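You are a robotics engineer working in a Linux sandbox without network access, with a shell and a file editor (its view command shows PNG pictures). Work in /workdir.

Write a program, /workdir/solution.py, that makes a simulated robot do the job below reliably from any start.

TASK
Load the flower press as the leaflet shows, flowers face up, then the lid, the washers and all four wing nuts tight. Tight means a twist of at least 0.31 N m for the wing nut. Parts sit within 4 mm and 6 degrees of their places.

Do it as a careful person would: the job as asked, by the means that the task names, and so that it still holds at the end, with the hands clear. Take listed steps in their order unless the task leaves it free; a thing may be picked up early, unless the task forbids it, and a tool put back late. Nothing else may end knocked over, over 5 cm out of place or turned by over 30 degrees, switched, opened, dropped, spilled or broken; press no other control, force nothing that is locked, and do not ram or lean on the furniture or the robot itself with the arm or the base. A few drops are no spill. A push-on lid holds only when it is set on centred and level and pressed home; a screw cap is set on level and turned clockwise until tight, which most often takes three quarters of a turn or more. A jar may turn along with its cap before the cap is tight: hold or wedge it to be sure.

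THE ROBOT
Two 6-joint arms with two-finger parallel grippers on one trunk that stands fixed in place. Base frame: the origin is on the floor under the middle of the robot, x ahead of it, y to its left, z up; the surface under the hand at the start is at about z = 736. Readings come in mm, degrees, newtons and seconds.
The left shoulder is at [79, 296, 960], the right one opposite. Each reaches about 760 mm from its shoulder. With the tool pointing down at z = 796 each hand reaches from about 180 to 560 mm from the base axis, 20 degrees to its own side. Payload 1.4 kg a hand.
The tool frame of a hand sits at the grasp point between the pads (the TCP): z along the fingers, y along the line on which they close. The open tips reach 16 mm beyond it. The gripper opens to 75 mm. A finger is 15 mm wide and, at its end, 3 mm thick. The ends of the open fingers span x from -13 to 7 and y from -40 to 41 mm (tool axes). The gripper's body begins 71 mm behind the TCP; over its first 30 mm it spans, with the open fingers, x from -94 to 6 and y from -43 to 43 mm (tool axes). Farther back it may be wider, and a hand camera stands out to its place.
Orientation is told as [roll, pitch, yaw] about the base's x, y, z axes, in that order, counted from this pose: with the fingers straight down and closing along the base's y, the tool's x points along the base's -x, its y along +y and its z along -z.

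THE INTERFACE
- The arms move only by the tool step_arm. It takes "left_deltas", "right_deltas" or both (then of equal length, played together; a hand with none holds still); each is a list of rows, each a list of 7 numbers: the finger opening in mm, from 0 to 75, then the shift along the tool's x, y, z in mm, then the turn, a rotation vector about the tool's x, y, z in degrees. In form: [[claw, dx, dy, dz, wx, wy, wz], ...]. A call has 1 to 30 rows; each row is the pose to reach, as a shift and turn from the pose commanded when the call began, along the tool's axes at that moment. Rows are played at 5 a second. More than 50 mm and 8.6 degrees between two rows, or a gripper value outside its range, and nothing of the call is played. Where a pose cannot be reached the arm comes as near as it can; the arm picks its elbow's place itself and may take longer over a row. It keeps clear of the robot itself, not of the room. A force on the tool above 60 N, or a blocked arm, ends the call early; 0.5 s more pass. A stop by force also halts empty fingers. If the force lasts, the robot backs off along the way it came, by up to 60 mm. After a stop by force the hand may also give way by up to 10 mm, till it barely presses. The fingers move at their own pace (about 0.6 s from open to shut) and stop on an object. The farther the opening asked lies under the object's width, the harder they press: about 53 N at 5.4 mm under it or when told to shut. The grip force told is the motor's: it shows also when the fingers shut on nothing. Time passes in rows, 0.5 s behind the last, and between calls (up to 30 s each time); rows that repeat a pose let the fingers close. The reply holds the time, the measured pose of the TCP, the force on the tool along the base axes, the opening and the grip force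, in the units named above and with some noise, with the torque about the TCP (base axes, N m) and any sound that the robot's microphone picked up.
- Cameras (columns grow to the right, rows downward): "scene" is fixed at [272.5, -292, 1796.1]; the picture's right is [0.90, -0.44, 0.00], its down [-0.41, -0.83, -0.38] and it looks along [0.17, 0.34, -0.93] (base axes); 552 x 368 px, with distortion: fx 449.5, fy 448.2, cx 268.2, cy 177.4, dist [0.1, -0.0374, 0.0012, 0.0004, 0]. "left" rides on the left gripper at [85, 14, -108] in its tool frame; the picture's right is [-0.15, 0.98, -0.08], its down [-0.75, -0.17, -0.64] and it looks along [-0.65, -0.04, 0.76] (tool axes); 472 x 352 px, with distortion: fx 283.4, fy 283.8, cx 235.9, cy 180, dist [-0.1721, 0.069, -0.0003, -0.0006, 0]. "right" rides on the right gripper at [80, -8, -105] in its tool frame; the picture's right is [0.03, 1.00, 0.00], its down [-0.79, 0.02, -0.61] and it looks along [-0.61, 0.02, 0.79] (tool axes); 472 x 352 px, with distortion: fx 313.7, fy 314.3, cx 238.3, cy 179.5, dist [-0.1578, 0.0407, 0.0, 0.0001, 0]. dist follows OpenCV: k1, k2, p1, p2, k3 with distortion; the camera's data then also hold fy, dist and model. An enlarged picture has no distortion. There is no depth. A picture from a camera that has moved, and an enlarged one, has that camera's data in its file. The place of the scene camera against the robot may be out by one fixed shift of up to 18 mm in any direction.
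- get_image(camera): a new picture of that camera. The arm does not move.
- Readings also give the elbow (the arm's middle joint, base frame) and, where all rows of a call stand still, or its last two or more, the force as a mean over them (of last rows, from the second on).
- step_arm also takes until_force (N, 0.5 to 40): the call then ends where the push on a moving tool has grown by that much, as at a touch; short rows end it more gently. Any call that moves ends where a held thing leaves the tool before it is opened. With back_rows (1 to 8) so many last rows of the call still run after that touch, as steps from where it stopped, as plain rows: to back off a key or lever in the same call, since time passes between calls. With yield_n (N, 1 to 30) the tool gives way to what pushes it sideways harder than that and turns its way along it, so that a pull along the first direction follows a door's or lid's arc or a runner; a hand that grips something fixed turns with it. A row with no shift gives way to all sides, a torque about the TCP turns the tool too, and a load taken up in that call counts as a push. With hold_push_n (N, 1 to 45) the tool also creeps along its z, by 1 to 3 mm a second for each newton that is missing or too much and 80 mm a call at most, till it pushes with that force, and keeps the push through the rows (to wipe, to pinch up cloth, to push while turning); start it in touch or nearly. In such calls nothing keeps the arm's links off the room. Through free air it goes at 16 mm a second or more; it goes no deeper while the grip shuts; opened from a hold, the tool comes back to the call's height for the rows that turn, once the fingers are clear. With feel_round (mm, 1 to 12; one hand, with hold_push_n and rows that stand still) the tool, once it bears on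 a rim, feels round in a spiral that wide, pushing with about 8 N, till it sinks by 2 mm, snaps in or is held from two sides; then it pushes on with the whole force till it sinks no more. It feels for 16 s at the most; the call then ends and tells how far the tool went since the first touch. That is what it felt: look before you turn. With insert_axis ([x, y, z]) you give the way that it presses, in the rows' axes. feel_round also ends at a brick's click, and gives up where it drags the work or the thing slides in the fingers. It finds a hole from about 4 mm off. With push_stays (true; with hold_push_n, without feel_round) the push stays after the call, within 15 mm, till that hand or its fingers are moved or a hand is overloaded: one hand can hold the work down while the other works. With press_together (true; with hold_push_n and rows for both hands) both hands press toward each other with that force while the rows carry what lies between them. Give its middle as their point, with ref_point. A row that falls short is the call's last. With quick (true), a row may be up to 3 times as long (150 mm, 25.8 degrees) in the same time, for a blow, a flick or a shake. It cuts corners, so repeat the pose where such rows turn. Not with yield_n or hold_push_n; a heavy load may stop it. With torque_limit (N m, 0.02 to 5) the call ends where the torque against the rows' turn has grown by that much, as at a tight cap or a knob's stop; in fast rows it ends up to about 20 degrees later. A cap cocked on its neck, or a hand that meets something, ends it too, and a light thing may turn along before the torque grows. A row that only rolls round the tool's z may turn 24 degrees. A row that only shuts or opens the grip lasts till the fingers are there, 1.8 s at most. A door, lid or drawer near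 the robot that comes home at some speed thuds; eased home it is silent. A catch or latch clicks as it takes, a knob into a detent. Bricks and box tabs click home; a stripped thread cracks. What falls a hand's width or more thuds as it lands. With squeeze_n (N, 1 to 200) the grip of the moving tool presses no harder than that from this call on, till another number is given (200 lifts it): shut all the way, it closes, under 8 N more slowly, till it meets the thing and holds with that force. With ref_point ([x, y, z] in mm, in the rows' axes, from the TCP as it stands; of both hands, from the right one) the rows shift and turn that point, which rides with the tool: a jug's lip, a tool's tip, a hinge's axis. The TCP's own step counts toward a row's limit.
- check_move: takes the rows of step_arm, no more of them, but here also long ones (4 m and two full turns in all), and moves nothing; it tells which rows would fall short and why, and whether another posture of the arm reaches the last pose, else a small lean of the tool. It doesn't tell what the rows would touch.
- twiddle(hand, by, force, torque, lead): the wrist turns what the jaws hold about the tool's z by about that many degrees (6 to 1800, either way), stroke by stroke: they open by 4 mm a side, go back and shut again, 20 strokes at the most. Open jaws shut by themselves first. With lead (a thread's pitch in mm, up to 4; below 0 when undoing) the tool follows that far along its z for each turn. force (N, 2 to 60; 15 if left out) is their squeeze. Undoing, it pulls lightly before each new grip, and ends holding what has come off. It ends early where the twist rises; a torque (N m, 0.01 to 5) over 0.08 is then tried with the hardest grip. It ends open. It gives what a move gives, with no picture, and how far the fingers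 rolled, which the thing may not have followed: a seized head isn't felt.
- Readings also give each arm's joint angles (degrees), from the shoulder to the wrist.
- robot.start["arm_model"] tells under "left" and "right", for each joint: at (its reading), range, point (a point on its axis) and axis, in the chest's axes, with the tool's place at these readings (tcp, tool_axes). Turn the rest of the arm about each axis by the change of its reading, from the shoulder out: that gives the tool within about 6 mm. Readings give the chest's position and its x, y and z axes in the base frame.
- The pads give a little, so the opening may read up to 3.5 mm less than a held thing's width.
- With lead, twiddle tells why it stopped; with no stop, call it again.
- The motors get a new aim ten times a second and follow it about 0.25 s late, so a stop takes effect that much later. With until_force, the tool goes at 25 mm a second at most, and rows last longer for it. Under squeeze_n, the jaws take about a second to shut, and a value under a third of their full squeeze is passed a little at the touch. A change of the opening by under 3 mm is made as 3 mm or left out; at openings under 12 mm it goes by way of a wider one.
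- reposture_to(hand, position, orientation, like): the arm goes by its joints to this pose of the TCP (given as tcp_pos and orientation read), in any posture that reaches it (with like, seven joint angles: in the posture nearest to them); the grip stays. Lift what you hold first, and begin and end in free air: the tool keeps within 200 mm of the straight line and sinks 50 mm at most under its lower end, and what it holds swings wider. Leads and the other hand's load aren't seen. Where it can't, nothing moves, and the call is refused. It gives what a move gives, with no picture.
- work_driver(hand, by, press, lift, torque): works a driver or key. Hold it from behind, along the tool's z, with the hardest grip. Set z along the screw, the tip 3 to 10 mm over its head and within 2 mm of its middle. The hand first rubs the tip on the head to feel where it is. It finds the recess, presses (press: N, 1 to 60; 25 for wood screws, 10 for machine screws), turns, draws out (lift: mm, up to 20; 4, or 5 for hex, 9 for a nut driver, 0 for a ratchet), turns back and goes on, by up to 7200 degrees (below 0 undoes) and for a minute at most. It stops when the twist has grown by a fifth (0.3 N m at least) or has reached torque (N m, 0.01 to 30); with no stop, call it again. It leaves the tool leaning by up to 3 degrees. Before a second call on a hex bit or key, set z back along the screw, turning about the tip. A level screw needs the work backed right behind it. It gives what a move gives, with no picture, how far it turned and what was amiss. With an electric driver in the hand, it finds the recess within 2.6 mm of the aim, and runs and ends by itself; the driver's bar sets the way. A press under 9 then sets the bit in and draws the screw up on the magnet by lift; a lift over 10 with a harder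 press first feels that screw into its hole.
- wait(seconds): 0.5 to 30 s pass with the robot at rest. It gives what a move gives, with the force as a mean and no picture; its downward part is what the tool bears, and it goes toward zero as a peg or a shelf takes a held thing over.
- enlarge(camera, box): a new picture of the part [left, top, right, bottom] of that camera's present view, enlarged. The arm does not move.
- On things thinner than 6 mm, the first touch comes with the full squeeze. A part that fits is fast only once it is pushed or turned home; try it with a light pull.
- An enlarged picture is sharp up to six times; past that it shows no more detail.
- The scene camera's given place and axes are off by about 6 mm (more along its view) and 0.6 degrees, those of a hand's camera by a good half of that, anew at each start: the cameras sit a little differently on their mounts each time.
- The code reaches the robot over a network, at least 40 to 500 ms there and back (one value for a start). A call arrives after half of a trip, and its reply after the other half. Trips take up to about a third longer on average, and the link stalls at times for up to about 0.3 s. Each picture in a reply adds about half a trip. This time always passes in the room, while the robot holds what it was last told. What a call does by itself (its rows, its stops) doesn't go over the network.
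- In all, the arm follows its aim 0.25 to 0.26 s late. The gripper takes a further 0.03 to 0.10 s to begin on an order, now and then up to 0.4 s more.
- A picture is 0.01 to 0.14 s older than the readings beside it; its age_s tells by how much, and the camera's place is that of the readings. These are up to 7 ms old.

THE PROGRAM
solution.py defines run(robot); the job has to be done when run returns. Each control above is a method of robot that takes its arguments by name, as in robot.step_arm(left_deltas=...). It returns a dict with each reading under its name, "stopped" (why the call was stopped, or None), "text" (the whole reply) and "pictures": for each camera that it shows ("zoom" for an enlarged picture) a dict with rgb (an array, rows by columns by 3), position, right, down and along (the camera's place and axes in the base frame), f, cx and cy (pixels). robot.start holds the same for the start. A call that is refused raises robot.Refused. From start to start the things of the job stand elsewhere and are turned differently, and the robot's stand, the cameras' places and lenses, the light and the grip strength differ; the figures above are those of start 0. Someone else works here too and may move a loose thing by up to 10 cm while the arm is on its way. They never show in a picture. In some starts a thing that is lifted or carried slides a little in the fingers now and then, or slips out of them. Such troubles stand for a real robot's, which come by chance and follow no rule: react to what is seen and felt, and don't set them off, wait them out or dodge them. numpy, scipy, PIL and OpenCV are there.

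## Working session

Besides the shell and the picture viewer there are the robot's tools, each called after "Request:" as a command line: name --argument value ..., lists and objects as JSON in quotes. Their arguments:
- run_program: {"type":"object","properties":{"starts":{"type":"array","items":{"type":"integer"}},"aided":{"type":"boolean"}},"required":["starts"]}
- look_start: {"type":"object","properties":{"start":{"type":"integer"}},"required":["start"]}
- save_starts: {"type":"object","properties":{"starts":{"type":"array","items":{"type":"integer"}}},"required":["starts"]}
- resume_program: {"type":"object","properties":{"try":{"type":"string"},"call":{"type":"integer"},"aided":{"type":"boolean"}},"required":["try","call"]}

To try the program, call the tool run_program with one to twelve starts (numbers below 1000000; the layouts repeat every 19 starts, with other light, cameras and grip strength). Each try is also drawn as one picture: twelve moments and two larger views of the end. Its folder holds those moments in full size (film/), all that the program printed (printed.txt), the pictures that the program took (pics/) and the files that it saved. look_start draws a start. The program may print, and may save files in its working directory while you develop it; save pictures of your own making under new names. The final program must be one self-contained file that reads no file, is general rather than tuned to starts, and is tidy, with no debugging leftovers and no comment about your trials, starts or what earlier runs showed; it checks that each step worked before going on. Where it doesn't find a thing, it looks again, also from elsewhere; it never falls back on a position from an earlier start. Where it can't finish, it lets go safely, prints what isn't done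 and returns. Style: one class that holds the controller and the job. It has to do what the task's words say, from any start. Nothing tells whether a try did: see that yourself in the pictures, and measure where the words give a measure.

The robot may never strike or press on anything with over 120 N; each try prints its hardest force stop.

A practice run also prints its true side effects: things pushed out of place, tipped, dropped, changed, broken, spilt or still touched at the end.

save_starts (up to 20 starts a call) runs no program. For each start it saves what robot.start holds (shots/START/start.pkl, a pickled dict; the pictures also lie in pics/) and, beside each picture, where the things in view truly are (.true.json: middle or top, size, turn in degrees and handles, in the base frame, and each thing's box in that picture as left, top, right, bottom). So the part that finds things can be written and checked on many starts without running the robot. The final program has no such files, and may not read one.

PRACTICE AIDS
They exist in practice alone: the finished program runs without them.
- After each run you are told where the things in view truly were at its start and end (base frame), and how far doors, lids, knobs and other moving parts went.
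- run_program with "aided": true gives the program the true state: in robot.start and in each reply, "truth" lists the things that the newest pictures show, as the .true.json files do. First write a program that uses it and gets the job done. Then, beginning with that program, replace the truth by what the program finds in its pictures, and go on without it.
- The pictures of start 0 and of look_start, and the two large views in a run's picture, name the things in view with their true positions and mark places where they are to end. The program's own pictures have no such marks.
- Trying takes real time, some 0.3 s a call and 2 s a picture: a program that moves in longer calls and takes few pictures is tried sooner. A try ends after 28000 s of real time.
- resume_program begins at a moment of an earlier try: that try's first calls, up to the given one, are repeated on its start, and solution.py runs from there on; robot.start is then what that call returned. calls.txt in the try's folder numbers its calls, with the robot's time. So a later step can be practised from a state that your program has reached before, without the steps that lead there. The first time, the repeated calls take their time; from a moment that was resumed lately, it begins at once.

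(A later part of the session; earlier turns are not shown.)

```bash
cd /workdir && cat src/00_head.py src/10_arm.py src/20_motion.py
```

```text
"""Loads a flower press as its leaflet shows and tightens the four wing nuts.

Lengths are in mm and angles in degrees. A pose is a 4 x 4 matrix.
"""
from functools import cache
from itertools import permutations, product
from types import SimpleNamespace as Record

import cv2
import numpy as np
from scipy import ndimage, sparse
from scipy.spatial import ConvexHull
from scipy.spatial.transform import Rotation

UP = np.array([0.0, 0.0, 1.0])
DOWN = np.diag([-1.0, 1.0, -1.0])
JOINTS = [0, 1, 3, 4, 5, 6]


def rot(vector):
    """Rotation matrix of a rotation vector."""
    return cv2.Rodrigues(np.radians(np.asarray(vector, float)))[0]


def rotvec(matrix):
    """Rotation vector of a rotation matrix."""
    return np.degrees(Rotation.from_matrix(matrix[:3, :3]).as_rotvec())


def spin(angle):
    """Rotation about the vertical."""
    return rot([0, 0, angle])


def pose(rotation=None, place=(0, 0, 0)):
    result = np.eye(4)
    if rotation is not None:
        result[:3, :3] = rotation[:3, :3]
    result[:3, 3] = place
    return result


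def inverse(frame):
    return pose(frame[:3, :3].T, -frame[:3, :3].T @ frame[:3, 3])


def apply(frame, points):
    return np.asarray(points, float) @ frame[:3, :3].T + frame[:3, 3]


def shifted(frame, shift):
    return pose(frame, frame[:3, 3] + shift)


def nudged(frame, change):
    """The pose after a shift and a turn about its own origin, both in the outer axes."""
    return pose(rot(change[3:6]) @ frame[:3, :3], frame[:3, 3] + change[:3])


def gap(goal, frame):
    """The change that nudges a pose to the goal."""
    return np.r_[goal[:3, 3] - frame[:3, 3], rotvec(goal[:3, :3] @ frame[:3, :3].T)]


def bearing(vector):
    return float(np.degrees(np.arctan2(vector[1], vector[0])))


def wrap(angle, period=360):
    return (angle + period / 2) % period - period / 2


def norm(vectors):
    return np.linalg.norm(vectors, axis=-1)


def unit(vectors):
    return vectors / (norm(vectors)[..., None] + 1e-12)


def blur(image, sigma):
    return cv2.GaussianBlur(image, (0, 0), sigma)


def disc(radius):
    return cv2.getStructuringElement(cv2.MORPH_ELLIPSE, (2 * int(radius) + 1,) * 2)


def solid(points):
    """A convex part: its corners and the planes that bound it."""
    points = np.array(list(points), float)
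    return Record(points=points, planes=np.unique(ConvexHull(points).equations.round(5), axis=0))


def block(length, width, low, high, x=0.0, y=0.0):
    return solid(product((x - length / 2, x + length / 2), (y - width / 2, y + width / 2), (low, high)))


def post(x, y, *profile):
    """An upright round part from pairs of radius and height."""
    angles = np.radians(np.arange(0, 360, 15))
    return solid((x + r * np.cos(a), y + r * np.sin(a), z) for r, z in profile for a in angles)


class FlowerPress:
    """The controller and the job."""

    def __init__(self, robot):
        self.robot = robot
        self.now = robot.start
        self.lenses = robot.start["pictures"]
        self.left = self.make_arm("left", 1)
        self.right = self.make_arm("right", -1)
        self.arms = (self.left, self.right)
        self.table = 742.0
        self.table_tone = {}
        self.scale = 0.975
        self.things = []
        self.scene_pose = self.camera_pose(self.lenses["scene"])
    # ------------------------------------------------------------------ arm model

    PLAY = np.array([0.17, 0.06, 0.02, 0.04, 0.07, 0.06])
    STIFFNESS = np.array([1.4, 1.4, 1.4, 0.17, 0.17, 0.1])

    def make_arm(self, name, side):
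        """Closed-form geometry from the arm's model, and the state that is kept of it."""
        model = self.now["arm_model"][name]
        chest = np.array(self.now["chest position"]).round()
        points = np.array(model["point"])[JOINTS] + chest
        axes = np.array(model["axis"])[JOINTS]
        tool = pose(rot(rotvec(np.array(model["tool_axes"]).T)), model["tcp"] + chest)
        wrist = points[5] + axes[5] * ((points[4] - points[5]) @ axes[5])
        shoulder = np.r_[points[0, :2], points[1, 2]]
        arm = Record(
            name=name, side=side, shoulder=shoulder, range=np.array(model["range"])[JOINTS],
            links=norm(np.diff([shoulder, *points[1:4], wrist], axis=0)),
            crank=tool[:3, :3].T @ (tool[:3, 3] - wrist), zero=np.zeros(6),
            sign=np.sign([axes[0, 2], 1, 1, 1, axes[4] @ np.cross(tool[:3, 2], axes[3]),
                          -axes[5] @ tool[:3, 2]]),
            offset=np.zeros(6), foot=np.eye(4), play=np.zeros(6), kick=np.full((6, 2), 2.0),
            claw=float(self.now[name + "_opening"]), load=0.0, held=None, parked=False)
        arm.zero = np.array(model["at"])[JOINTS] - self.joints_for(arm, tool)[0]
        arm.q = self.read_joints(arm)
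        arm.aim = self.chain(arm, arm.q)[0]
        arm.told_mount = inverse(arm.aim) @ self.camera_pose(self.lenses[name])
        arm.mount = arm.told_mount
        return arm

    @staticmethod
    def chain(arm, q):
        """Tool pose, joint axes and a point on each axis."""
        angle = (q - arm.zero) * arm.sign
        facing = spin(angle[0])
        points = [arm.shoulder, arm.shoulder + facing[:, 0] * arm.links[0]]
        for k in (1, 2, 3):
            link = facing @ rot([0, angle[1:k + 1].sum() - 180, 0])
            points.append(points[-1] - link[:, 2] * arm.links[k])
        hand = link @ rot([angle[4], 0, 0]) @ spin(angle[5]) @ DOWN
        axes = np.array([UP, facing[:, 1], facing[:, 1], facing[:, 1], link[:, 0], -hand[:, 2]])
        return (pose(hand, points[-1] + hand @ arm.crank), axes * arm.sign[:, None],
                np.array(points + points[-1:]))

    @staticmethod
    def joints_for(arm, tool):
        """Joint angles for a tool pose, and how far they are from the arm's limits."""
        wrist = tool[:3, 3] - tool[:3, :3] @ arm.crank - arm.shoulder
        hand = spin(-bearing(wrist)) @ tool[:3, :3] @ DOWN
        pitch = np.arctan2(hand[0, 2], hand[2, 2])
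        stub, upper, fore, last = arm.links
        out = norm(wrist[:2]) - stub + last * np.sin(pitch)
        high = wrist[2] + last * np.cos(pitch)
        stretch = (out ** 2 + high ** 2 - upper ** 2 - fore ** 2) / (2 * upper * fore)
        elbow = np.arccos(np.clip(stretch, -1, 1))
        lean = np.arctan2(out, high) - np.arctan2(fore * np.sin(elbow), upper + fore * np.cos(elbow))
        angles = np.degrees([lean, elbow, pitch + np.pi - lean - elbow,
                             -np.arcsin(np.clip(hand[1, 2], -1, 1)), np.arctan2(hand[1, 0], hand[1, 1])])
        q = np.r_[bearing(wrist), angles] * arm.sign + arm.zero
        return q, min(*(q - arm.range[:, 0]), *(arm.range[:, 1] - q), (1 - stretch) * 100)

    @staticmethod
    def jacobian(axes, points, place):
        """Shift of a place and turn, per degree about each axis."""
        return np.vstack([np.radians(np.cross(axes, place - points)).T, axes.T])

    def joint_loads(self, arm, q):
        """Torque of the arm's own weight about each joint, in N m."""
        tool, axes, points = self.chain(arm, q)
        places = np.vstack([(points[:4] + points[1:5]) / 2, points[5], apply(tool, [-35, 0, -95])])
        weights = np.array([0, 1.4, 1.0, 0.45, 0.4, 0.6])[:, None] * 9.81e-3
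        beyond = np.triu(np.ones((6, 6)))
        lever = beyond @ (weights * places) - (beyond @ weights) * points
        return lever[:, 0] * axes[:, 1] - lever[:, 1] * axes[:, 0]

    def sag(self, arm, q):
        """How far each link hangs beyond its motor."""
        load = self.joint_loads(arm, q)
        return load * [0, 0.012, 0, 0.5, 0.4, 0] + np.tanh(20 * load) * [0, 0, 0, 0.11, 0.08, 0]

    def friction(self, arm, q):
        """Half-width and middle of the band of aims within which each joint stays put."""
        load = self.joint_loads(arm, q)
        width = [0.4, 0.5, 0.65, 0.6, 0.6, 0.63] + np.abs(load) * [0, 0.085, 0, 0.3, 0.8, 0]
        middle = -load * [0, 0.012, 0.05, 0, 0, 0] + self.effort(arm, q, UP * arm.load)
        return width, middle

    def effort(self, arm, q, force, torque=(0, 0, 0)):
        """The lead of the joints' aims with which the tool exerts this force and torque."""
        tool, axes, points = self.chain(arm, q)
        return (np.cross(axes, tool[:3, 3] - points) @ force / 1000 + axes @ torque) / self.STIFFNESS

    def read_pose(self, arm):
        turn = Rotation.from_euler("xyz", self.now[arm.name + "_orientation"], degrees=True)
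        return pose(turn.as_matrix() @ DOWN, self.now[arm.name + "_tcp_pos"])

    def read_joints(self, arm):
        """Motor angles from the joint readings and the read tool pose together."""
        q = np.array(self.now[arm.name + "_joint angles"])[JOINTS]
        tool, axes, points = self.chain(arm, q)
        trust = np.repeat([10.0, 15.0], 3)
        slope = self.jacobian(axes, points, tool[:3, 3]) * trust[:, None]
        error = gap(self.read_pose(arm), tool) * trust
        return q + np.linalg.solve(slope.T @ slope + 625 * np.eye(6), slope.T @ error)

    def link_angles(self, arm):
        return arm.q + arm.play + self.sag(arm, arm.q)

    def hand(self, arm):
        """Where the tool truly is, by the calibrated model."""
        return arm.foot @ self.chain(arm, self.link_angles(arm) + arm.offset)[0]

    def solve(self, arm, tool):
        """Motor angles that truly bring the tool to a pose, and their room to the limits."""
        q, room = self.joints_for(arm, inverse(arm.foot) @ tool)
        q = q - arm.offset - self.sag(arm, q)
        return q, min(room + 2, *(q - arm.range[:, 0]), *(arm.range[:, 1] - q))

    def opening(self, arm):
        return self.now[arm.name + "_opening"]

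    @staticmethod
    def aimed(place, yaw=0.0, pitch=0.0, roll=0.0, point=(0, 0, 0)):
        """Tool pose with its given point at a place; pitch leans the fingers away from the camera."""
        turn = spin(yaw) @ rot([0, -pitch, 0]) @ rot([roll, 0, 0]) @ DOWN
        return pose(turn, np.asarray(place, float) - turn @ point)
    # ------------------------------------------------------------------ motion

    def call(self, control, **arguments):
        """Uses one of the robot's controls and takes in its readings."""
        reply = getattr(self.robot, control)(**arguments)
        if "left_tcp_pos" in reply:
            self.now = reply
            for arm in self.arms:
                self.follow(arm, self.read_joints(arm))
        return reply

    def follow(self, arm, q):
        """Tracks on which side of its gear play each link lies."""
        arm.play = np.clip(arm.play - (q - arm.q), -self.PLAY, self.PLAY)
        arm.q = q

    def send(self, arm, aims, claws=None, **options):
        """Plays joint aims as rows of step_arm; tells whether all were played."""
        claws = np.clip(np.atleast_1d(arm.claw if claws is None else claws), 0, 75)
        rows = [(arm.claw, arm.aim)]
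        for claw, q in zip(np.pad(claws, (0, len(aims)), "edge"), aims):
            last = rows[-1][1]
            step = gap(self.chain(arm, np.clip(q, *(arm.range + [0.3, -0.3]).T))[0], last)
            count = int(max(norm(step[:3]) / 140, norm(step[3:]) / 24)) + 1
            rows += [(float(claw), nudged(last, step * k / count)) for k in range(1, count + 1)]
            if norm(step[:3]) > 49 or norm(step[3:]) > 8.4:
                options["quick"] = True
        for first in range(1, len(rows), 30):
            batch = rows[first:first + 30]
            deltas = [[claw, *gap(inverse(arm.aim) @ tool, np.eye(4)).tolist()] for claw, tool in batch]
            reply = self.call("step_arm", **{arm.name + "_deltas": deltas}, **options)
            arm.claw, arm.aim = batch[-1]
            if reply["stopped"] or " short" in reply["text"]:
                self.anchor(arm)
                return False
        return True

    def track(self, arm, path, claw=None, dwell=2, **options):
        """Follows a path of motor angles, with each aim leading by that joint's friction."""
        path = np.vstack([arm.q, path])
        pace = np.diff(path, axis=0)
        way = np.clip(pace / 0.08, -1, 1)
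        way = np.vstack([way[:1] * 0.9, np.clip(way[:-1] + way[1:], -1, 1), way[-1:]])
        bands = [self.friction(arm, q) for q in path]
        aims = [q + middle + width * sense for q, (width, middle), sense in zip(path, bands, way)]
        aims += aims[-1:] * dwell + [path[-1] + bands[-1][1]]
        play = arm.play
        if not self.send(arm, aims, claw, **options):
            return False
        gone = np.cumsum(np.abs(pace) + 1e-6, axis=0)
        driven = path[1:] + (arm.q - path[-1]) * gone / gone[-1]
        arm.q, arm.play = path[0], play
        for q in driven:
            self.follow(arm, q)
        return True

    def line(self, arm, start, goal, step):
        """Link angles along a straight move, by at most so many mm a row."""
        change = gap(goal, start)
        count = int(max(norm(change[:3]) / step, norm(change[3:]) / min(step / 2.5, 20)) + 0.999)
        return [self.solve(arm, nudged(start, change * k / count))[0] for k in range(1, count + 1)]

    @staticmethod
    def arc(start, goal):
        """Motor angles along a move that is straight in the joints and eases in and out."""
        count = int(np.ceil(max(*np.abs(goal - start) / [5, 5, 6, 8, 8, 13], 1)))
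        share = np.arange(1, count + 1) / count
        return list(start + np.outer(share - 0.07 * np.sin(2 * np.pi * share), goal - start))

    def drive(self, arm, path, claw=None, **options):
        """Takes the links along a path, with the motors ahead by their gears' play."""
        lead, motors = -arm.play, []
        for before, q in zip([arm.q + arm.play] + path, path):
            lead = np.clip(lead + 4 * (q - before), -self.PLAY, self.PLAY)
            motors.append(q + lead)
        return self.track(arm, motors or [arm.q], claw, **options)

    def move(self, arm, *goals, claw=None, step=20.0, **options):
        """Straight moves through the goals."""
        legs = zip([self.hand(arm), *goals], goals)
        return self.drive(arm, [q for leg in legs for q in self.line(arm, *leg, step)], claw, **options)

    def swing(self, arm, goal, claw=None):
        return self.drive(arm, self.arc(arm.q, self.solve(arm, goal)[0]), claw)

    def raised(self, arm, tool, height):
        """The pose lifted until the hand and what it holds are so high above the table, kept within reach."""
        lowest = apply(tool, self.hand_points(arm.claw, arm.held))[:, 2].min()
        tool = shifted(tool, UP * max(0.0, self.table + height - lowest))
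        while self.solve(arm, tool)[0][2] < 20:
            tool = shifted(tool, 5 * unit((arm.shoulder - tool[:3, 3]) * [1, 1, 0]))
        return tool

    def travel(self, arm, goal, claw=None, height=100.0):
        """Brings a hand to a pose once the other has made room."""
        for other in self.arms:
            if other is not arm and not other.parked:
                self.park(other)
        return self.cross(arm, goal, claw, height)

    def cross(self, arm, goal, claw=None, height=100.0):
        """Goes up, across everything on the table and down to a pose."""
        arm.parked = False
        start, end = self.raised(arm, self.hand(arm), height), self.raised(arm, goal, height)
        path = self.line(arm, self.hand(arm), start, 25)
        claws = None if claw is None else [arm.claw] * len(path) + [claw]
        for q in self.arc(self.solve(arm, start)[0], self.solve(arm, end)[0]):
            tool = arm.foot @ self.chain(arm, q + self.sag(arm, q) + arm.offset)[0]
            path.append(self.solve(arm, self.raised(arm, tool, height))[0])
        return self.drive(arm, path + self.line(arm, end, goal, 20), claws)

    def park(self, arm):
        arm.parked = self.cross(arm, self.aimed([250, arm.side * 430, 960]))

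    def anchor(self, arm):
        """Commands the pose in which the hand is, so that its aim is known again."""
        arm.aim = self.read_pose(arm)
        self.call("reposture_to", hand=arm.name, like=self.now[arm.name + "_joint angles"],
                  position=self.now[arm.name + "_tcp_pos"], orientation=self.now[arm.name + "_orientation"])

    def settle(self, arm, goal, point=(0, 0, 0), within=(0.4, 0.4, 0.6), angle=(1.0, 1.0, 0.6), tries=10):
        """Inches a point of the tool to its goal by short kicks that just overcome stiction."""
        offset = pose(None, point)
        scale = np.r_[np.broadcast_to(within, 3), np.broadcast_to(angle, 3)]
        for attempt in range(tries + 1):
            error = gap(goal @ offset, self.hand(arm) @ offset) / scale
            if np.abs(error).max() < 1 or attempt == tries:
                return np.abs(error).max() < 1
            tool, axes, points = self.chain(arm, arm.q)
            slope = self.jacobian(axes, points, apply(tool, point)) / scale[:, None]
            wanted = self.fewest_joints(slope, error)
            sense = np.sign(wanted)
            wanted = wanted + np.abs(sense) * arm.play + sense * self.PLAY
            if np.abs(wanted).max() > 1.2:
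                self.track(arm, [arm.q + wanted])
                continue
            width, middle = self.friction(arm, arm.q)
            which = (np.arange(6), (sense > 0).astype(int))
            before, rest = arm.q, arm.q + middle + wanted / 2
            kick = sense * (width * arm.kick[which] + 1.5 * np.abs(wanted))
            self.send(arm, [before + middle, before + middle + kick, rest])
            went = (arm.q - before) * sense
            short = np.abs(wanted) - went
            change = np.where(went < 0.05, np.maximum(short, 0.15), short) * np.abs(sense)
            arm.kick[which] = np.clip(arm.kick[which] + 0.9 * change / width, 1.0, 3.6)

    @staticmethod
    def fewest_joints(slope, error):
        """A joint step that removes most of an error while it stirs few and light joints."""
        cost = 0.03 + (0.07 * norm(slope.T)) ** 2
        best = (np.inf, None)
        for used in list(product((0, 1), repeat=6))[1:]:
            part = slope * used
            step = np.linalg.solve(part.T @ part + 0.2 * np.eye(6), part.T @ error)
            best = min(best, (norm(part @ step - error) ** 2 + cost @ used, step), key=lambda pair: pair[0])
        return best[1]

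    def grip(self, arm, claw, rows=4, **options):
        """Moves the fingers alone."""
        rest = arm.q + self.friction(arm, arm.q)[1]
        self.send(arm, [rest] * rows, claw, **options)
        return self.opening(arm)
```

```bash
cd /workdir && cat src/30_camera.py src/35_shapes.py src/50_fit.py src/55_find.py
```

```text
    # ------------------------------------------------------------------ pictures

    @staticmethod
    def camera_pose(picture):
        axes = np.array([picture["right"], picture["down"], picture["along"]]).T
        return pose(rot(rotvec(axes)), picture["position"])

    def look(self, arm=None, points=None):
        """An undistorted picture from a hand or the scene camera, enlarged to frame the points."""
        name = arm.name if arm else "scene"
        lens = self.lenses[name]
        tool = self.hand(arm) if arm else None
        frame = tool @ arm.mount if arm else self.scene_pose
        size = np.array(lens["rgb"].shape[1::-1])
        low, high = np.zeros(2), size
        if points is not None:
            seen = apply(inverse(frame), points)
            flat = np.clip(seen[:, :2] / np.maximum(seen[:, 2:], 10), -1.1, 1.1)
            square = (flat ** 2).sum(1, keepdims=True)
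            pixels = flat * (1 + lens["dist"][0] * square + lens["dist"][1] * square ** 2) * lens["f"]
            pixels = np.clip(pixels + [lens["cx"], lens["cy"]], 0, size)
            span = size * np.clip((np.ptp(pixels, axis=0) / size).max(), 1 / 6, 1)
            low = np.clip((pixels.min(0) + pixels.max(0) - span) / 2, 0, size - span)
            high = low + span
        box = [int(round(edge)) for edge in (*low, *high)]
        picture = self.call("enlarge", camera=name, box=box)["pictures"]["zoom"]
        return Record(rgb=np.asarray(picture["rgb"]), f=picture["f"], frame=frame, tool=tool, name=name,
                      centre=np.array([picture["cx"], picture["cy"]]),
                      angles=self.link_angles(arm) if arm else None, opening=self.opening(arm) if arm else None)

    @staticmethod
    def around(place, radius):
        """Points that span a ball."""
        return np.asarray(place, float) + radius * np.vstack([np.eye(3), -np.eye(3)])

    @staticmethod
    def project(view, points):
        seen = (np.asarray(points, float) - view.frame[:3, 3]) @ view.frame[:3, :3]
        return seen[..., :2] / np.maximum(seen[..., 2:], 1.0) * view.f + view.centre

    @staticmethod
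    def rays(view, pixels):
        flat = (np.asarray(pixels, float) - view.centre) / view.f
        return flat @ view.frame[:3, :2].T + view.frame[:3, 2]

    def lift(self, view, pixels, height):
        """The points at a height that these pixels show."""
        rays = self.rays(view, pixels)
        return view.frame[:3, 3] + rays * (height - view.frame[2, 3]) / rays[..., 2:]

    @staticmethod
    def rectify(view, plane, shape, pitch, image=None):
        """The picture as it lies on a plane: rows along the plane's x, columns along its y."""
        seen = inverse(view.frame) @ plane
        lens = np.array([[view.f, 0, view.centre[0]], [0, view.f, view.centre[1]], [0, 0, 1]])
        warp = lens @ np.c_[seen[:3, 1] * pitch, seen[:3, 0] * pitch, seen[:3, 3]]
        flat = cv2.warpPerspective(view.rgb if image is None else image, warp, tuple(shape[::-1]),
                                   flags=cv2.INTER_LINEAR | cv2.WARP_INVERSE_MAP)
        rows, columns = np.ogrid[:shape[0], :shape[1]]
        flat[warp[2, 0] * columns + warp[2, 1] * rows + warp[2, 2] <= 0] = 0
        return flat

    def tone(self, view):
        """Redness and blueness against the bare table, and the logarithm of the brightness."""
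        if not hasattr(view, "tone"):
            red, green, blue = np.log(view.rgb.astype(np.float32) + 10).transpose(2, 0, 1)
            view.tone = np.dstack([red - green, blue - green, (red + green + blue) / 3])
        return view.tone - self.table_tone.get(view.name, 0)

    def peer(self, arm, place, distance, yaw=None, lean=0):
        """Puts a hand's camera so far from a place, as steeply above it as the arm allows."""
        spot = apply(arm.mount, distance * unit(np.array([0, -0.25, 1])))
        hinge = unit(np.cross(place - arm.shoulder, UP))
        choices = []
        for tilt, turn in product(range(lean, 75, 6), range(-180, 180, 15)):
            tool = pose(rot(hinge * tilt), place) @ self.aimed([0, 0, 0], turn, -24, point=spot)
            q, room = self.solve(arm, tool)
            points = apply(tool, self.hand_points(75))
            if room > 4 and points[:, 2].min() > self.table + 100 and np.abs(points[:, 1]).max() < 600:
                wrong_way = 0 if yaw is None else abs(wrap(turn - yaw, 180))
                choices.append((tilt + wrong_way + 0.04 * np.abs(q - arm.q).sum() - 0.3 * min(room, 20), tool))
        return bool(choices) and self.travel(arm, min(choices, key=lambda choice: choice[0])[1], claw=75)
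    # ------------------------------------------------------------------ shapes

    # The kit at a scale of one; each origin is in the middle of the underside.
    STUDS = np.array([[52.0, 29.0], [-52.0, -29.0], [52.0, -29.0], [-52.0, 29.0]])
    BOARD, CARD, LID, WASHER, STUD_TOP = 18.0, 4.0, 9.0, 3.0, 74.0
    WING = [(5.5, 2), (12, 4), (16, 10), (15.6, 17), (10.5, 18), (5.5, 8.3)]
    TRAY_FLOOR, TRAY_TOP = 3.5, 13.5

    def make_thing(self, kind, frame, face=None):
        if kind == "base":
            parts = [block(159, 95.4, 0, self.BOARD), block(159, 95.4, self.BOARD, self.BOARD + 0.02)]
            parts += [post(x, y, (2.75, self.BOARD), (2.75, 71.5), (1.5, self.STUD_TOP)) for x, y in self.STUDS]
            parts += [post(x, 0, (3.75, self.BOARD), (3.75, 44), (2.2, 45.5)) for x in (-65.2, 65.2)]
        elif kind == "card":
            parts = [block(120, 50, 0, self.CARD), block(120, 50, self.CARD, self.CARD + 0.02)]
        elif kind == "lid":
            parts = [block(160, 96, 0, self.LID), block(160, 96, self.LID, self.LID + 0.02),
                     post(0, 0, (11, self.LID), (11, 27)), post(0, 0, (11, 27), (13, 29), (13, 32), (11, 34))]
            parts += [post(x, y, (3.25, self.LID + 0.02), (3.25, self.LID + 0.04)) for x, y in self.STUDS]
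        elif kind == "washer":
            parts = [post(0, 0, (9, 0), (9, self.WASHER))]
            parts += [post(0, 0, (r, self.WASHER), (r, self.WASHER + 0.02)) for r in (4, 8.9)]
        else:
            parts = [post(0, 0, (7.4, 0), (6.1, 9)), post(0, 0, (3.85, 9), (3.85, 9.02))]
            parts += [solid((side * r, y, z) for r, z in self.WING for y in (-1.5, 1.5)) for side in (-1, 1)]
        return Record(kind=kind, face=face, parts=parts, covers=[], frame=frame, scale=self.scale)

    def make_tray(self, frame, length, width):
        parts = [block(length, width, 0, self.TRAY_FLOOR)]
        for side in (-1, 1):
            parts.append(block(5, width, 0, self.TRAY_TOP, x=side * (length / 2 - 2.5)))
            parts.append(block(length, 5, 0, self.TRAY_TOP, y=side * (width / 2 - 2.5)))
        return Record(kind="tray", parts=[block(length, width, 0, self.TRAY_TOP)], covers=parts, frame=frame, scale=1.0)

    def hand_in(self, view):
        return Record(parts=self.hand_parts(round(view.opening)), covers=[], frame=view.tool, scale=1.0)

    @staticmethod
    @cache
    def hand_parts(claw):
        """The fingers and the gripper's body, in the tool's axes."""
        levels = [(13.8, -5, 3), (-10, -29, 5.5), (-66, -86, 27)]
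        fingers = [solid((x, side * (claw / 2 + y), z) for z, back, thick in pair for x in (back, 7.3) for y in (0, thick))
                   for side in (-1, 1) for pair in zip(levels, levels[1:])]
        return fingers + [block(100, 100, -101, -64, x=-44)]

    def hand_points(self, claw, held=None):
        """Points on the outside of the hand and of what it holds, in the tool's axes."""
        half = claw / 2
        side = [(x, half + out, z) for z, back, thick in ((14, -5, 3), (4, -15, 4), (-10, -29, 6), (-30, -50, 13))
                for x in (7.3, (7.3 + back) / 2, back) for out in (0, thick)]
        side += [(-70, half + 18, -45), (-94, 43, -71), (6, half + 27, -66), (72, 35, -88), (105, 35, -110)]
        points = np.vstack([side, np.array(side) * [1, -1, 1]])
        return np.vstack([points, apply(held.grip, self.corners(held))]) if held else points

    @staticmethod
    def corners(thing):
        return np.vstack([part.points for part in thing.parts]) * thing.scale

    @staticmethod
    def hides(thing, eye, points, margin):
        """Which points the thing, grown by a margin, hides from the eye."""
        local = apply(inverse(thing.frame), np.vstack([eye, points])) / thing.scale
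        hidden = np.zeros(len(points), bool)
        for part in thing.parts + thing.covers:
            outside = local @ part.planes[:, :3].T + part.planes[:, 3] - margin
            fall = outside[0] - outside[1:] + 1e-9
            enters = np.where(fall > 0, outside[0] / fall, 0).max(1)
            leaves = np.where(fall < 0, outside[0] / fall, 1).min(1)
            hidden |= np.maximum(enters, 0) < np.minimum(leaves, 1)
        return hidden

    def in_sight(self, view, points):
        """Which points lie in the picture and clear of the hand."""
        pixels = self.project(view, points)
        seen = ((pixels > 3) & (pixels < np.array(view.rgb.shape[1::-1]) - 4)).all(1)
        if view.tool is not None:
            seen &= ~self.hides(self.hand_in(view), view.frame[:3, 3], points, 1.0)
        return seen

    @staticmethod
    def outside(thing, places):
        """How far places lie outside a thing's footprint; below zero within."""
        half = np.abs(np.vstack([part.points for part in thing.parts])[:, :2]).max(0) * thing.scale
        local = (np.asarray(places, float)[..., :2] - thing.frame[:2, 3]) @ spin(bearing(thing.frame[:, 0]))[:2, :2]
        beyond = np.abs(local) - half
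        return norm(np.maximum(beyond, 0)) + np.minimum(beyond.max(-1), 0)

    def middle(self, thing):
        corners = self.corners(thing)
        return apply(thing.frame, (corners.min(0) + corners.max(0)) / 2)
    # ------------------------------------------------------------------ fitting shapes to pictures

    @staticmethod
    def sample(image, pixels):
        """The image's values at these pixels."""
        pixels = np.asarray(pixels, float)
        return np.stack([ndimage.map_coordinates(layer, [pixels[..., 1], pixels[..., 0]], order=1, mode="nearest")
                         for layer in np.atleast_3d(image).transpose(2, 0, 1)], -1)

    def outline(self, thing, view, alone=False):
        """Points on the visible outlines of a thing's parts, and their outward normals in the picture."""
        points, normals = [], []
        for part in thing.parts:
            corners = apply(thing.frame, part.points * thing.scale)
            pixels = self.project(view, corners)
            ring = cv2.convexHull(pixels.astype(np.float32), returnPoints=False).ravel()
            ring = np.r_[ring, ring[0]]
            sides = np.diff(pixels[ring], axis=0)
            along = np.r_[0, np.cumsum(norm(sides))]
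            count = int(np.clip(along[-1] / 5, 14, 500))
            marks = (np.arange(count) + 0.5) * along[-1] / count
            points.append(np.stack([np.interp(marks, along, axis) for axis in corners[ring].T], 1))
            normals.append(unit(sides[np.searchsorted(along, marks) - 1]) @ [[0, -1], [1, 0]])
        points, normals = np.vstack(points), np.vstack(normals)
        seen = self.in_sight(view, points) & ~self.hides(thing, view.frame[:3, 3], points, -0.05)
        for other in [] if alone else self.things:
            if other is not thing and other.kind != "tray" and norm((other.frame - thing.frame)[:3, 3]) < 220:
                seen &= ~self.hides(other, view.frame[:3, 3], points, -0.7)
        return points[seen], normals[seen]

    def edges_near(self, thing, view, reach):
        """For each outline point: how it moves with the thing, and the offsets and strengths of nearby edges."""
        points, normals = self.outline(thing, view)
        pixels = self.project(view, points)
        zoom = view.f / ((points - view.frame[:3, 3]) @ view.frame[:3, 2])
        step = max(0.6, reach * np.median(zoom) / 16) if len(zoom) else 1.0
        steps = np.arange(-19, 20) * step
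        image = blur(self.tone(view) * np.float32([1, 1, 0.3]), max(1.0, 0.7 * step))
        lines = pixels[:, None] + normals[:, None] * steps[:, None]
        sideways = normals[:, None, ::-1] * [1, -1]
        colours = sum(self.sample(image, lines + sideways * aside) for aside in (-2, 0, 2)) / 3
        change = norm(colours[:, 4:] - colours[:, :-4])
        before, here, after = change[:, :-2], change[:, 1:-1], change[:, 2:]
        rest = np.clip((after - before) / (2 * np.abs(2 * here - before - after) + 1e-9), -0.5, 0.5)
        strength = here * ((here > before) & (here >= after))
        flat = (pixels - view.centre) / view.f
        across = np.c_[normals, -(normals * flat).sum(1)] @ view.frame[:3, :3].T
        lever = points - thing.frame[:3, 3]
        slope = np.c_[across, np.radians(np.cross(lever, across)), (lever * across).sum(1), normals]
        return slope, (steps[3:-3] + rest * step) / zoom[:, None], strength, 1 / zoom

    def fit(self, thing, views, spread, reach=5.0):
        """Moves a thing until its outline lies on edges of the pictures; returns the share that does.

        The spread tells how far it may be off: shift, turn and, if given, scale.
        """
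        spread = np.r_[spread, [0] * (7 - len(spread)), [0.5 * (len(views) > 1)] * 2 * len(views)] + 1e-6
        frame, scale, change, support = thing.frame, thing.scale, np.zeros(len(spread)), 0.0
        for reach in (reach, reach / 2.5, min(reach / 5, 1.0)):
            slopes, offsets, strength, pixel = zip(*(self.edges_near(thing, view, reach) for view in views))
            own = sparse.block_diag([part[:, 7:] for part in slopes]).toarray()
            slope = np.c_[np.vstack(slopes)[:, :7], own]
            offsets, strength, pixel = np.vstack(offsets), np.vstack(strength), np.concatenate(pixel)[:, None]
            if len(slope) < 12:
                return 0.0
            offsets = offsets + (slope[:, :7] @ change[:7])[:, None]
            clear = strength ** 2 / (strength ** 2 + 0.025 ** 2)
            merit = clear * (strength / (strength.max(1, keepdims=True) + 1e-9)) ** 0.7
            for width in reach * np.geomspace(0.5, 0.15, 10):
                width = np.maximum(width, np.maximum(0.8 * pixel, 0.2))
                miss = offsets - (slope @ change)[:, None]
                near = np.exp(-0.5 * (miss / width) ** 2)
                share = merit * near
                share /= share.sum(1, keepdims=True) + 0.15
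                trust = min(1.0, 60 / len(slope)) / np.minimum(width[:, 0], 1.0) ** 2
                normal = slope.T * (share.sum(1) * trust) @ slope + np.diag(spread ** -2)
                change += np.linalg.solve(normal, slope.T @ ((share * miss).sum(1) * trust) - change / spread ** 2)
            thing.frame, thing.scale = nudged(frame, change), scale * (1 + change[6])
            support = (clear * near ** 0.25).max(1).mean()
            self.last = (slope, miss, share, near, clear)  # DEV
        return support

    def overhead(self, views, middle, half, pitch):
        """One picture of the level plane through a place, put together from the views."""
        corner = np.asarray(middle, float) - np.r_[np.broadcast_to(half, 2), 0]
        shape = (2 * np.broadcast_to(half, 2) / pitch).astype(int)
        tone, weight = np.zeros((*shape, 3), np.float32), np.zeros(shape, np.float32)
        for view in views:
            free = np.ones(view.rgb.shape[:2], np.uint8)
            for part in self.hand_in(view).parts if view.tool is not None else []:
                pixels = self.project(view, apply(view.tool, part.points))
                cv2.fillConvexPoly(free, cv2.convexHull(pixels.astype(np.int32)), 0)
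            free = cv2.erode(free, disc(view.f / 100), borderValue=1) * np.pad(free[1:-1, 1:-1], 1)
            inside = np.minimum(cv2.distanceTransform(free, cv2.DIST_L2, 3), 60) / 60
            smooth = blur(self.tone(view), max(0.3, 0.4 * pitch * view.f / norm(view.frame[:3, 3] - middle)))
            share = self.rectify(view, pose(None, corner), shape, pitch, inside) ** 3
            tone += self.rectify(view, pose(None, corner), shape, pitch, smooth) * share[..., None]
            weight += share
        eye = views[0].frame[:3, 3] if len(views) == 1 else middle + 5000 * UP
        return Record(rgb=tone, tone=tone / (weight[..., None] + 1e-20), known=weight > 1e-5, name=None, tool=None,
                      frame=pose(np.array([[0, 1, 0], [1, 0, 0], [0, 0, -1]]), eye),
                      f=(eye[2] - corner[2]) / pitch, centre=(eye - corner)[1::-1] / pitch)

    def scan(self, thing, views, stances, half, count=4):
        """Likely poses of a thing within a distance of its last, best first.

        Its outline is slid over the edges in the views, in each of the given poses.
        """
        extent = norm(self.corners(thing)).max()
        pitch = np.clip(extent / 40, 0.5, 2.0)
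        level = apply(stances[0], thing.parts[1].points.mean(0))[2]
        top = self.overhead(views, np.r_[thing.frame[:2, 3], level], np.add(half, 1.5 * extent), pitch)
        image = blur(top.tone * np.float32([1, 1, 0.3]), 0.8)
        rise = cv2.Sobel(image, cv2.CV_32F, 1, 0) + 1j * cv2.Sobel(image, cv2.CV_32F, 0, 1)
        power = (np.abs(rise) ** 2).sum(2)
        field = (rise ** 2).sum(2) / (cv2.dilate(power, disc(2)) + 0.1 ** 2)
        field *= ndimage.binary_erosion(top.known, iterations=3)
        size = int(1.5 * extent / pitch)
        last, found = thing.frame, []
        for thing.frame in stances:
            points, normals = self.outline(thing, top, alone=True)
            anchor = self.project(top, np.r_[thing.frame[:2, 3], level])
            cells = np.clip((self.project(top, points) - anchor).round().astype(int) + size, 0, 2 * size)
            kernel = np.zeros((2 * size + 1,) * 2, np.complex64)
            np.add.at(kernel, tuple(cells.T[::-1]), (normals @ [1, 1j]) ** 2 / len(points))
            score = cv2.filter2D(field.real, -1, kernel.real) + cv2.filter2D(field.imag, -1, kernel.imag)
            for row, column in np.argwhere((score == cv2.dilate(score, np.ones((9, 9)))) & (score > 0.12)):
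                place = self.lift(top, [column, row], level)
                found.append((score[row, column], pose(thing.frame, np.r_[place[:2], thing.frame[2, 3]])))
        thing.frame, best = last, []
        for score, frame in sorted(found, key=lambda pair: -pair[0]):
            if len(best) < count and all(self.apart(thing, frame, other) > 0.2 * extent for _, other in best):
                best.append((score, frame))
        return best

    def apart(self, thing, first, second):
        """How far a thing's ends are from each other in two poses, a half turn not counted."""
        reach = np.abs(self.corners(thing)).max(0) * [thing.kind != "washer", 0, 1]
        ends = np.array([reach, [0, 0, 0], reach * [-1, 1, 1]])
        return min(norm(apply(first, ends) - apply(second, order)).max() for order in (ends, ends[::-1]))
    # ------------------------------------------------------------------ finding things

    def find_trays(self, views):
        """The two blue trays, the left one first."""
        top = self.overhead(views, np.array([480, 60, self.table + self.TRAY_TOP]), (320, 580), 2.0)
        blue = blur(top.tone[..., 1] - top.tone[..., 0], 0.7)
        level = 0.6 * np.percentile(blue[top.known], 93)
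        found = []
        for contour in cv2.findContours((blue > level).astype(np.uint8), cv2.RETR_EXTERNAL, cv2.CHAIN_APPROX_NONE)[0]:
            box = cv2.minAreaRect(contour)
            if 105 < min(box[1]) and max(box[1]) < 175:
                corners = self.lift(top, cv2.boxPoints(box), self.table + self.TRAY_TOP)
                frame = pose(spin(wrap(bearing(corners[1] - corners[0]), 90)), np.r_[corners.mean(0)[:2], self.table])
                found.append(self.make_tray(frame, *np.ptp(apply(inverse(frame), corners), axis=0)[:2]))
        return sorted(found, key=lambda tray: -tray.frame[1, 3])

    def stances(self, thing, yaws, tilts=(0,)):
        """Poses in which a thing may rest at its place."""
        place, result = self.middle(thing), []
        ground = self.ground(thing, place)
        for tilt, yaw in product(tilts, yaws):
            for turn in (spin(yaw + half) @ rot([tilt, 0, 0]) for half in (0, 180)[:1 + (tilt > 0)]):
                corners = self.corners(thing) @ turn.T
                middle = (corners.min(0) + corners.max(0)) / 2
                result.append(pose(turn, np.r_[(place - middle)[:2], ground - corners[:, 2].min()]))
        return result

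    def ground(self, thing, place):
        """The height at which a thing comes to rest at a place."""
        height = self.table
        for other in self.things:
            if other is not thing and other.kind != thing.kind and self.outside(other, place) < 0:
                if other.kind == "tray":
                    height = max(height, self.table + (self.TRAY_FLOOR if thing.kind == "nut" else self.TRAY_TOP))
        return height

    def read_face(self, card, views):
        """What a card shows, and whether a flower's head or the fern's tip lies toward the card's +x."""
        top = self.overhead(views, self.middle(card), 70, 1.0)
        x, y = np.mgrid[-54:55:2, -20:21:2].reshape(2, -1)
        pixels = self.project(top, apply(card.frame, np.c_[x, y, 0 * x + self.CARD / 2] * card.scale))
        seen = self.sample(top.known.astype(float), pixels)[:, 0] > 0.99
        x, y, tone = x[seen], y[seen], self.sample(top.tone, pixels[seen])
        paper = np.median(tone, axis=0)
        ink = norm((tone - paper)[:, :2]) > 0.1
        return paper, ink.mean(), x[ink].mean() if ink.any() else 0
```

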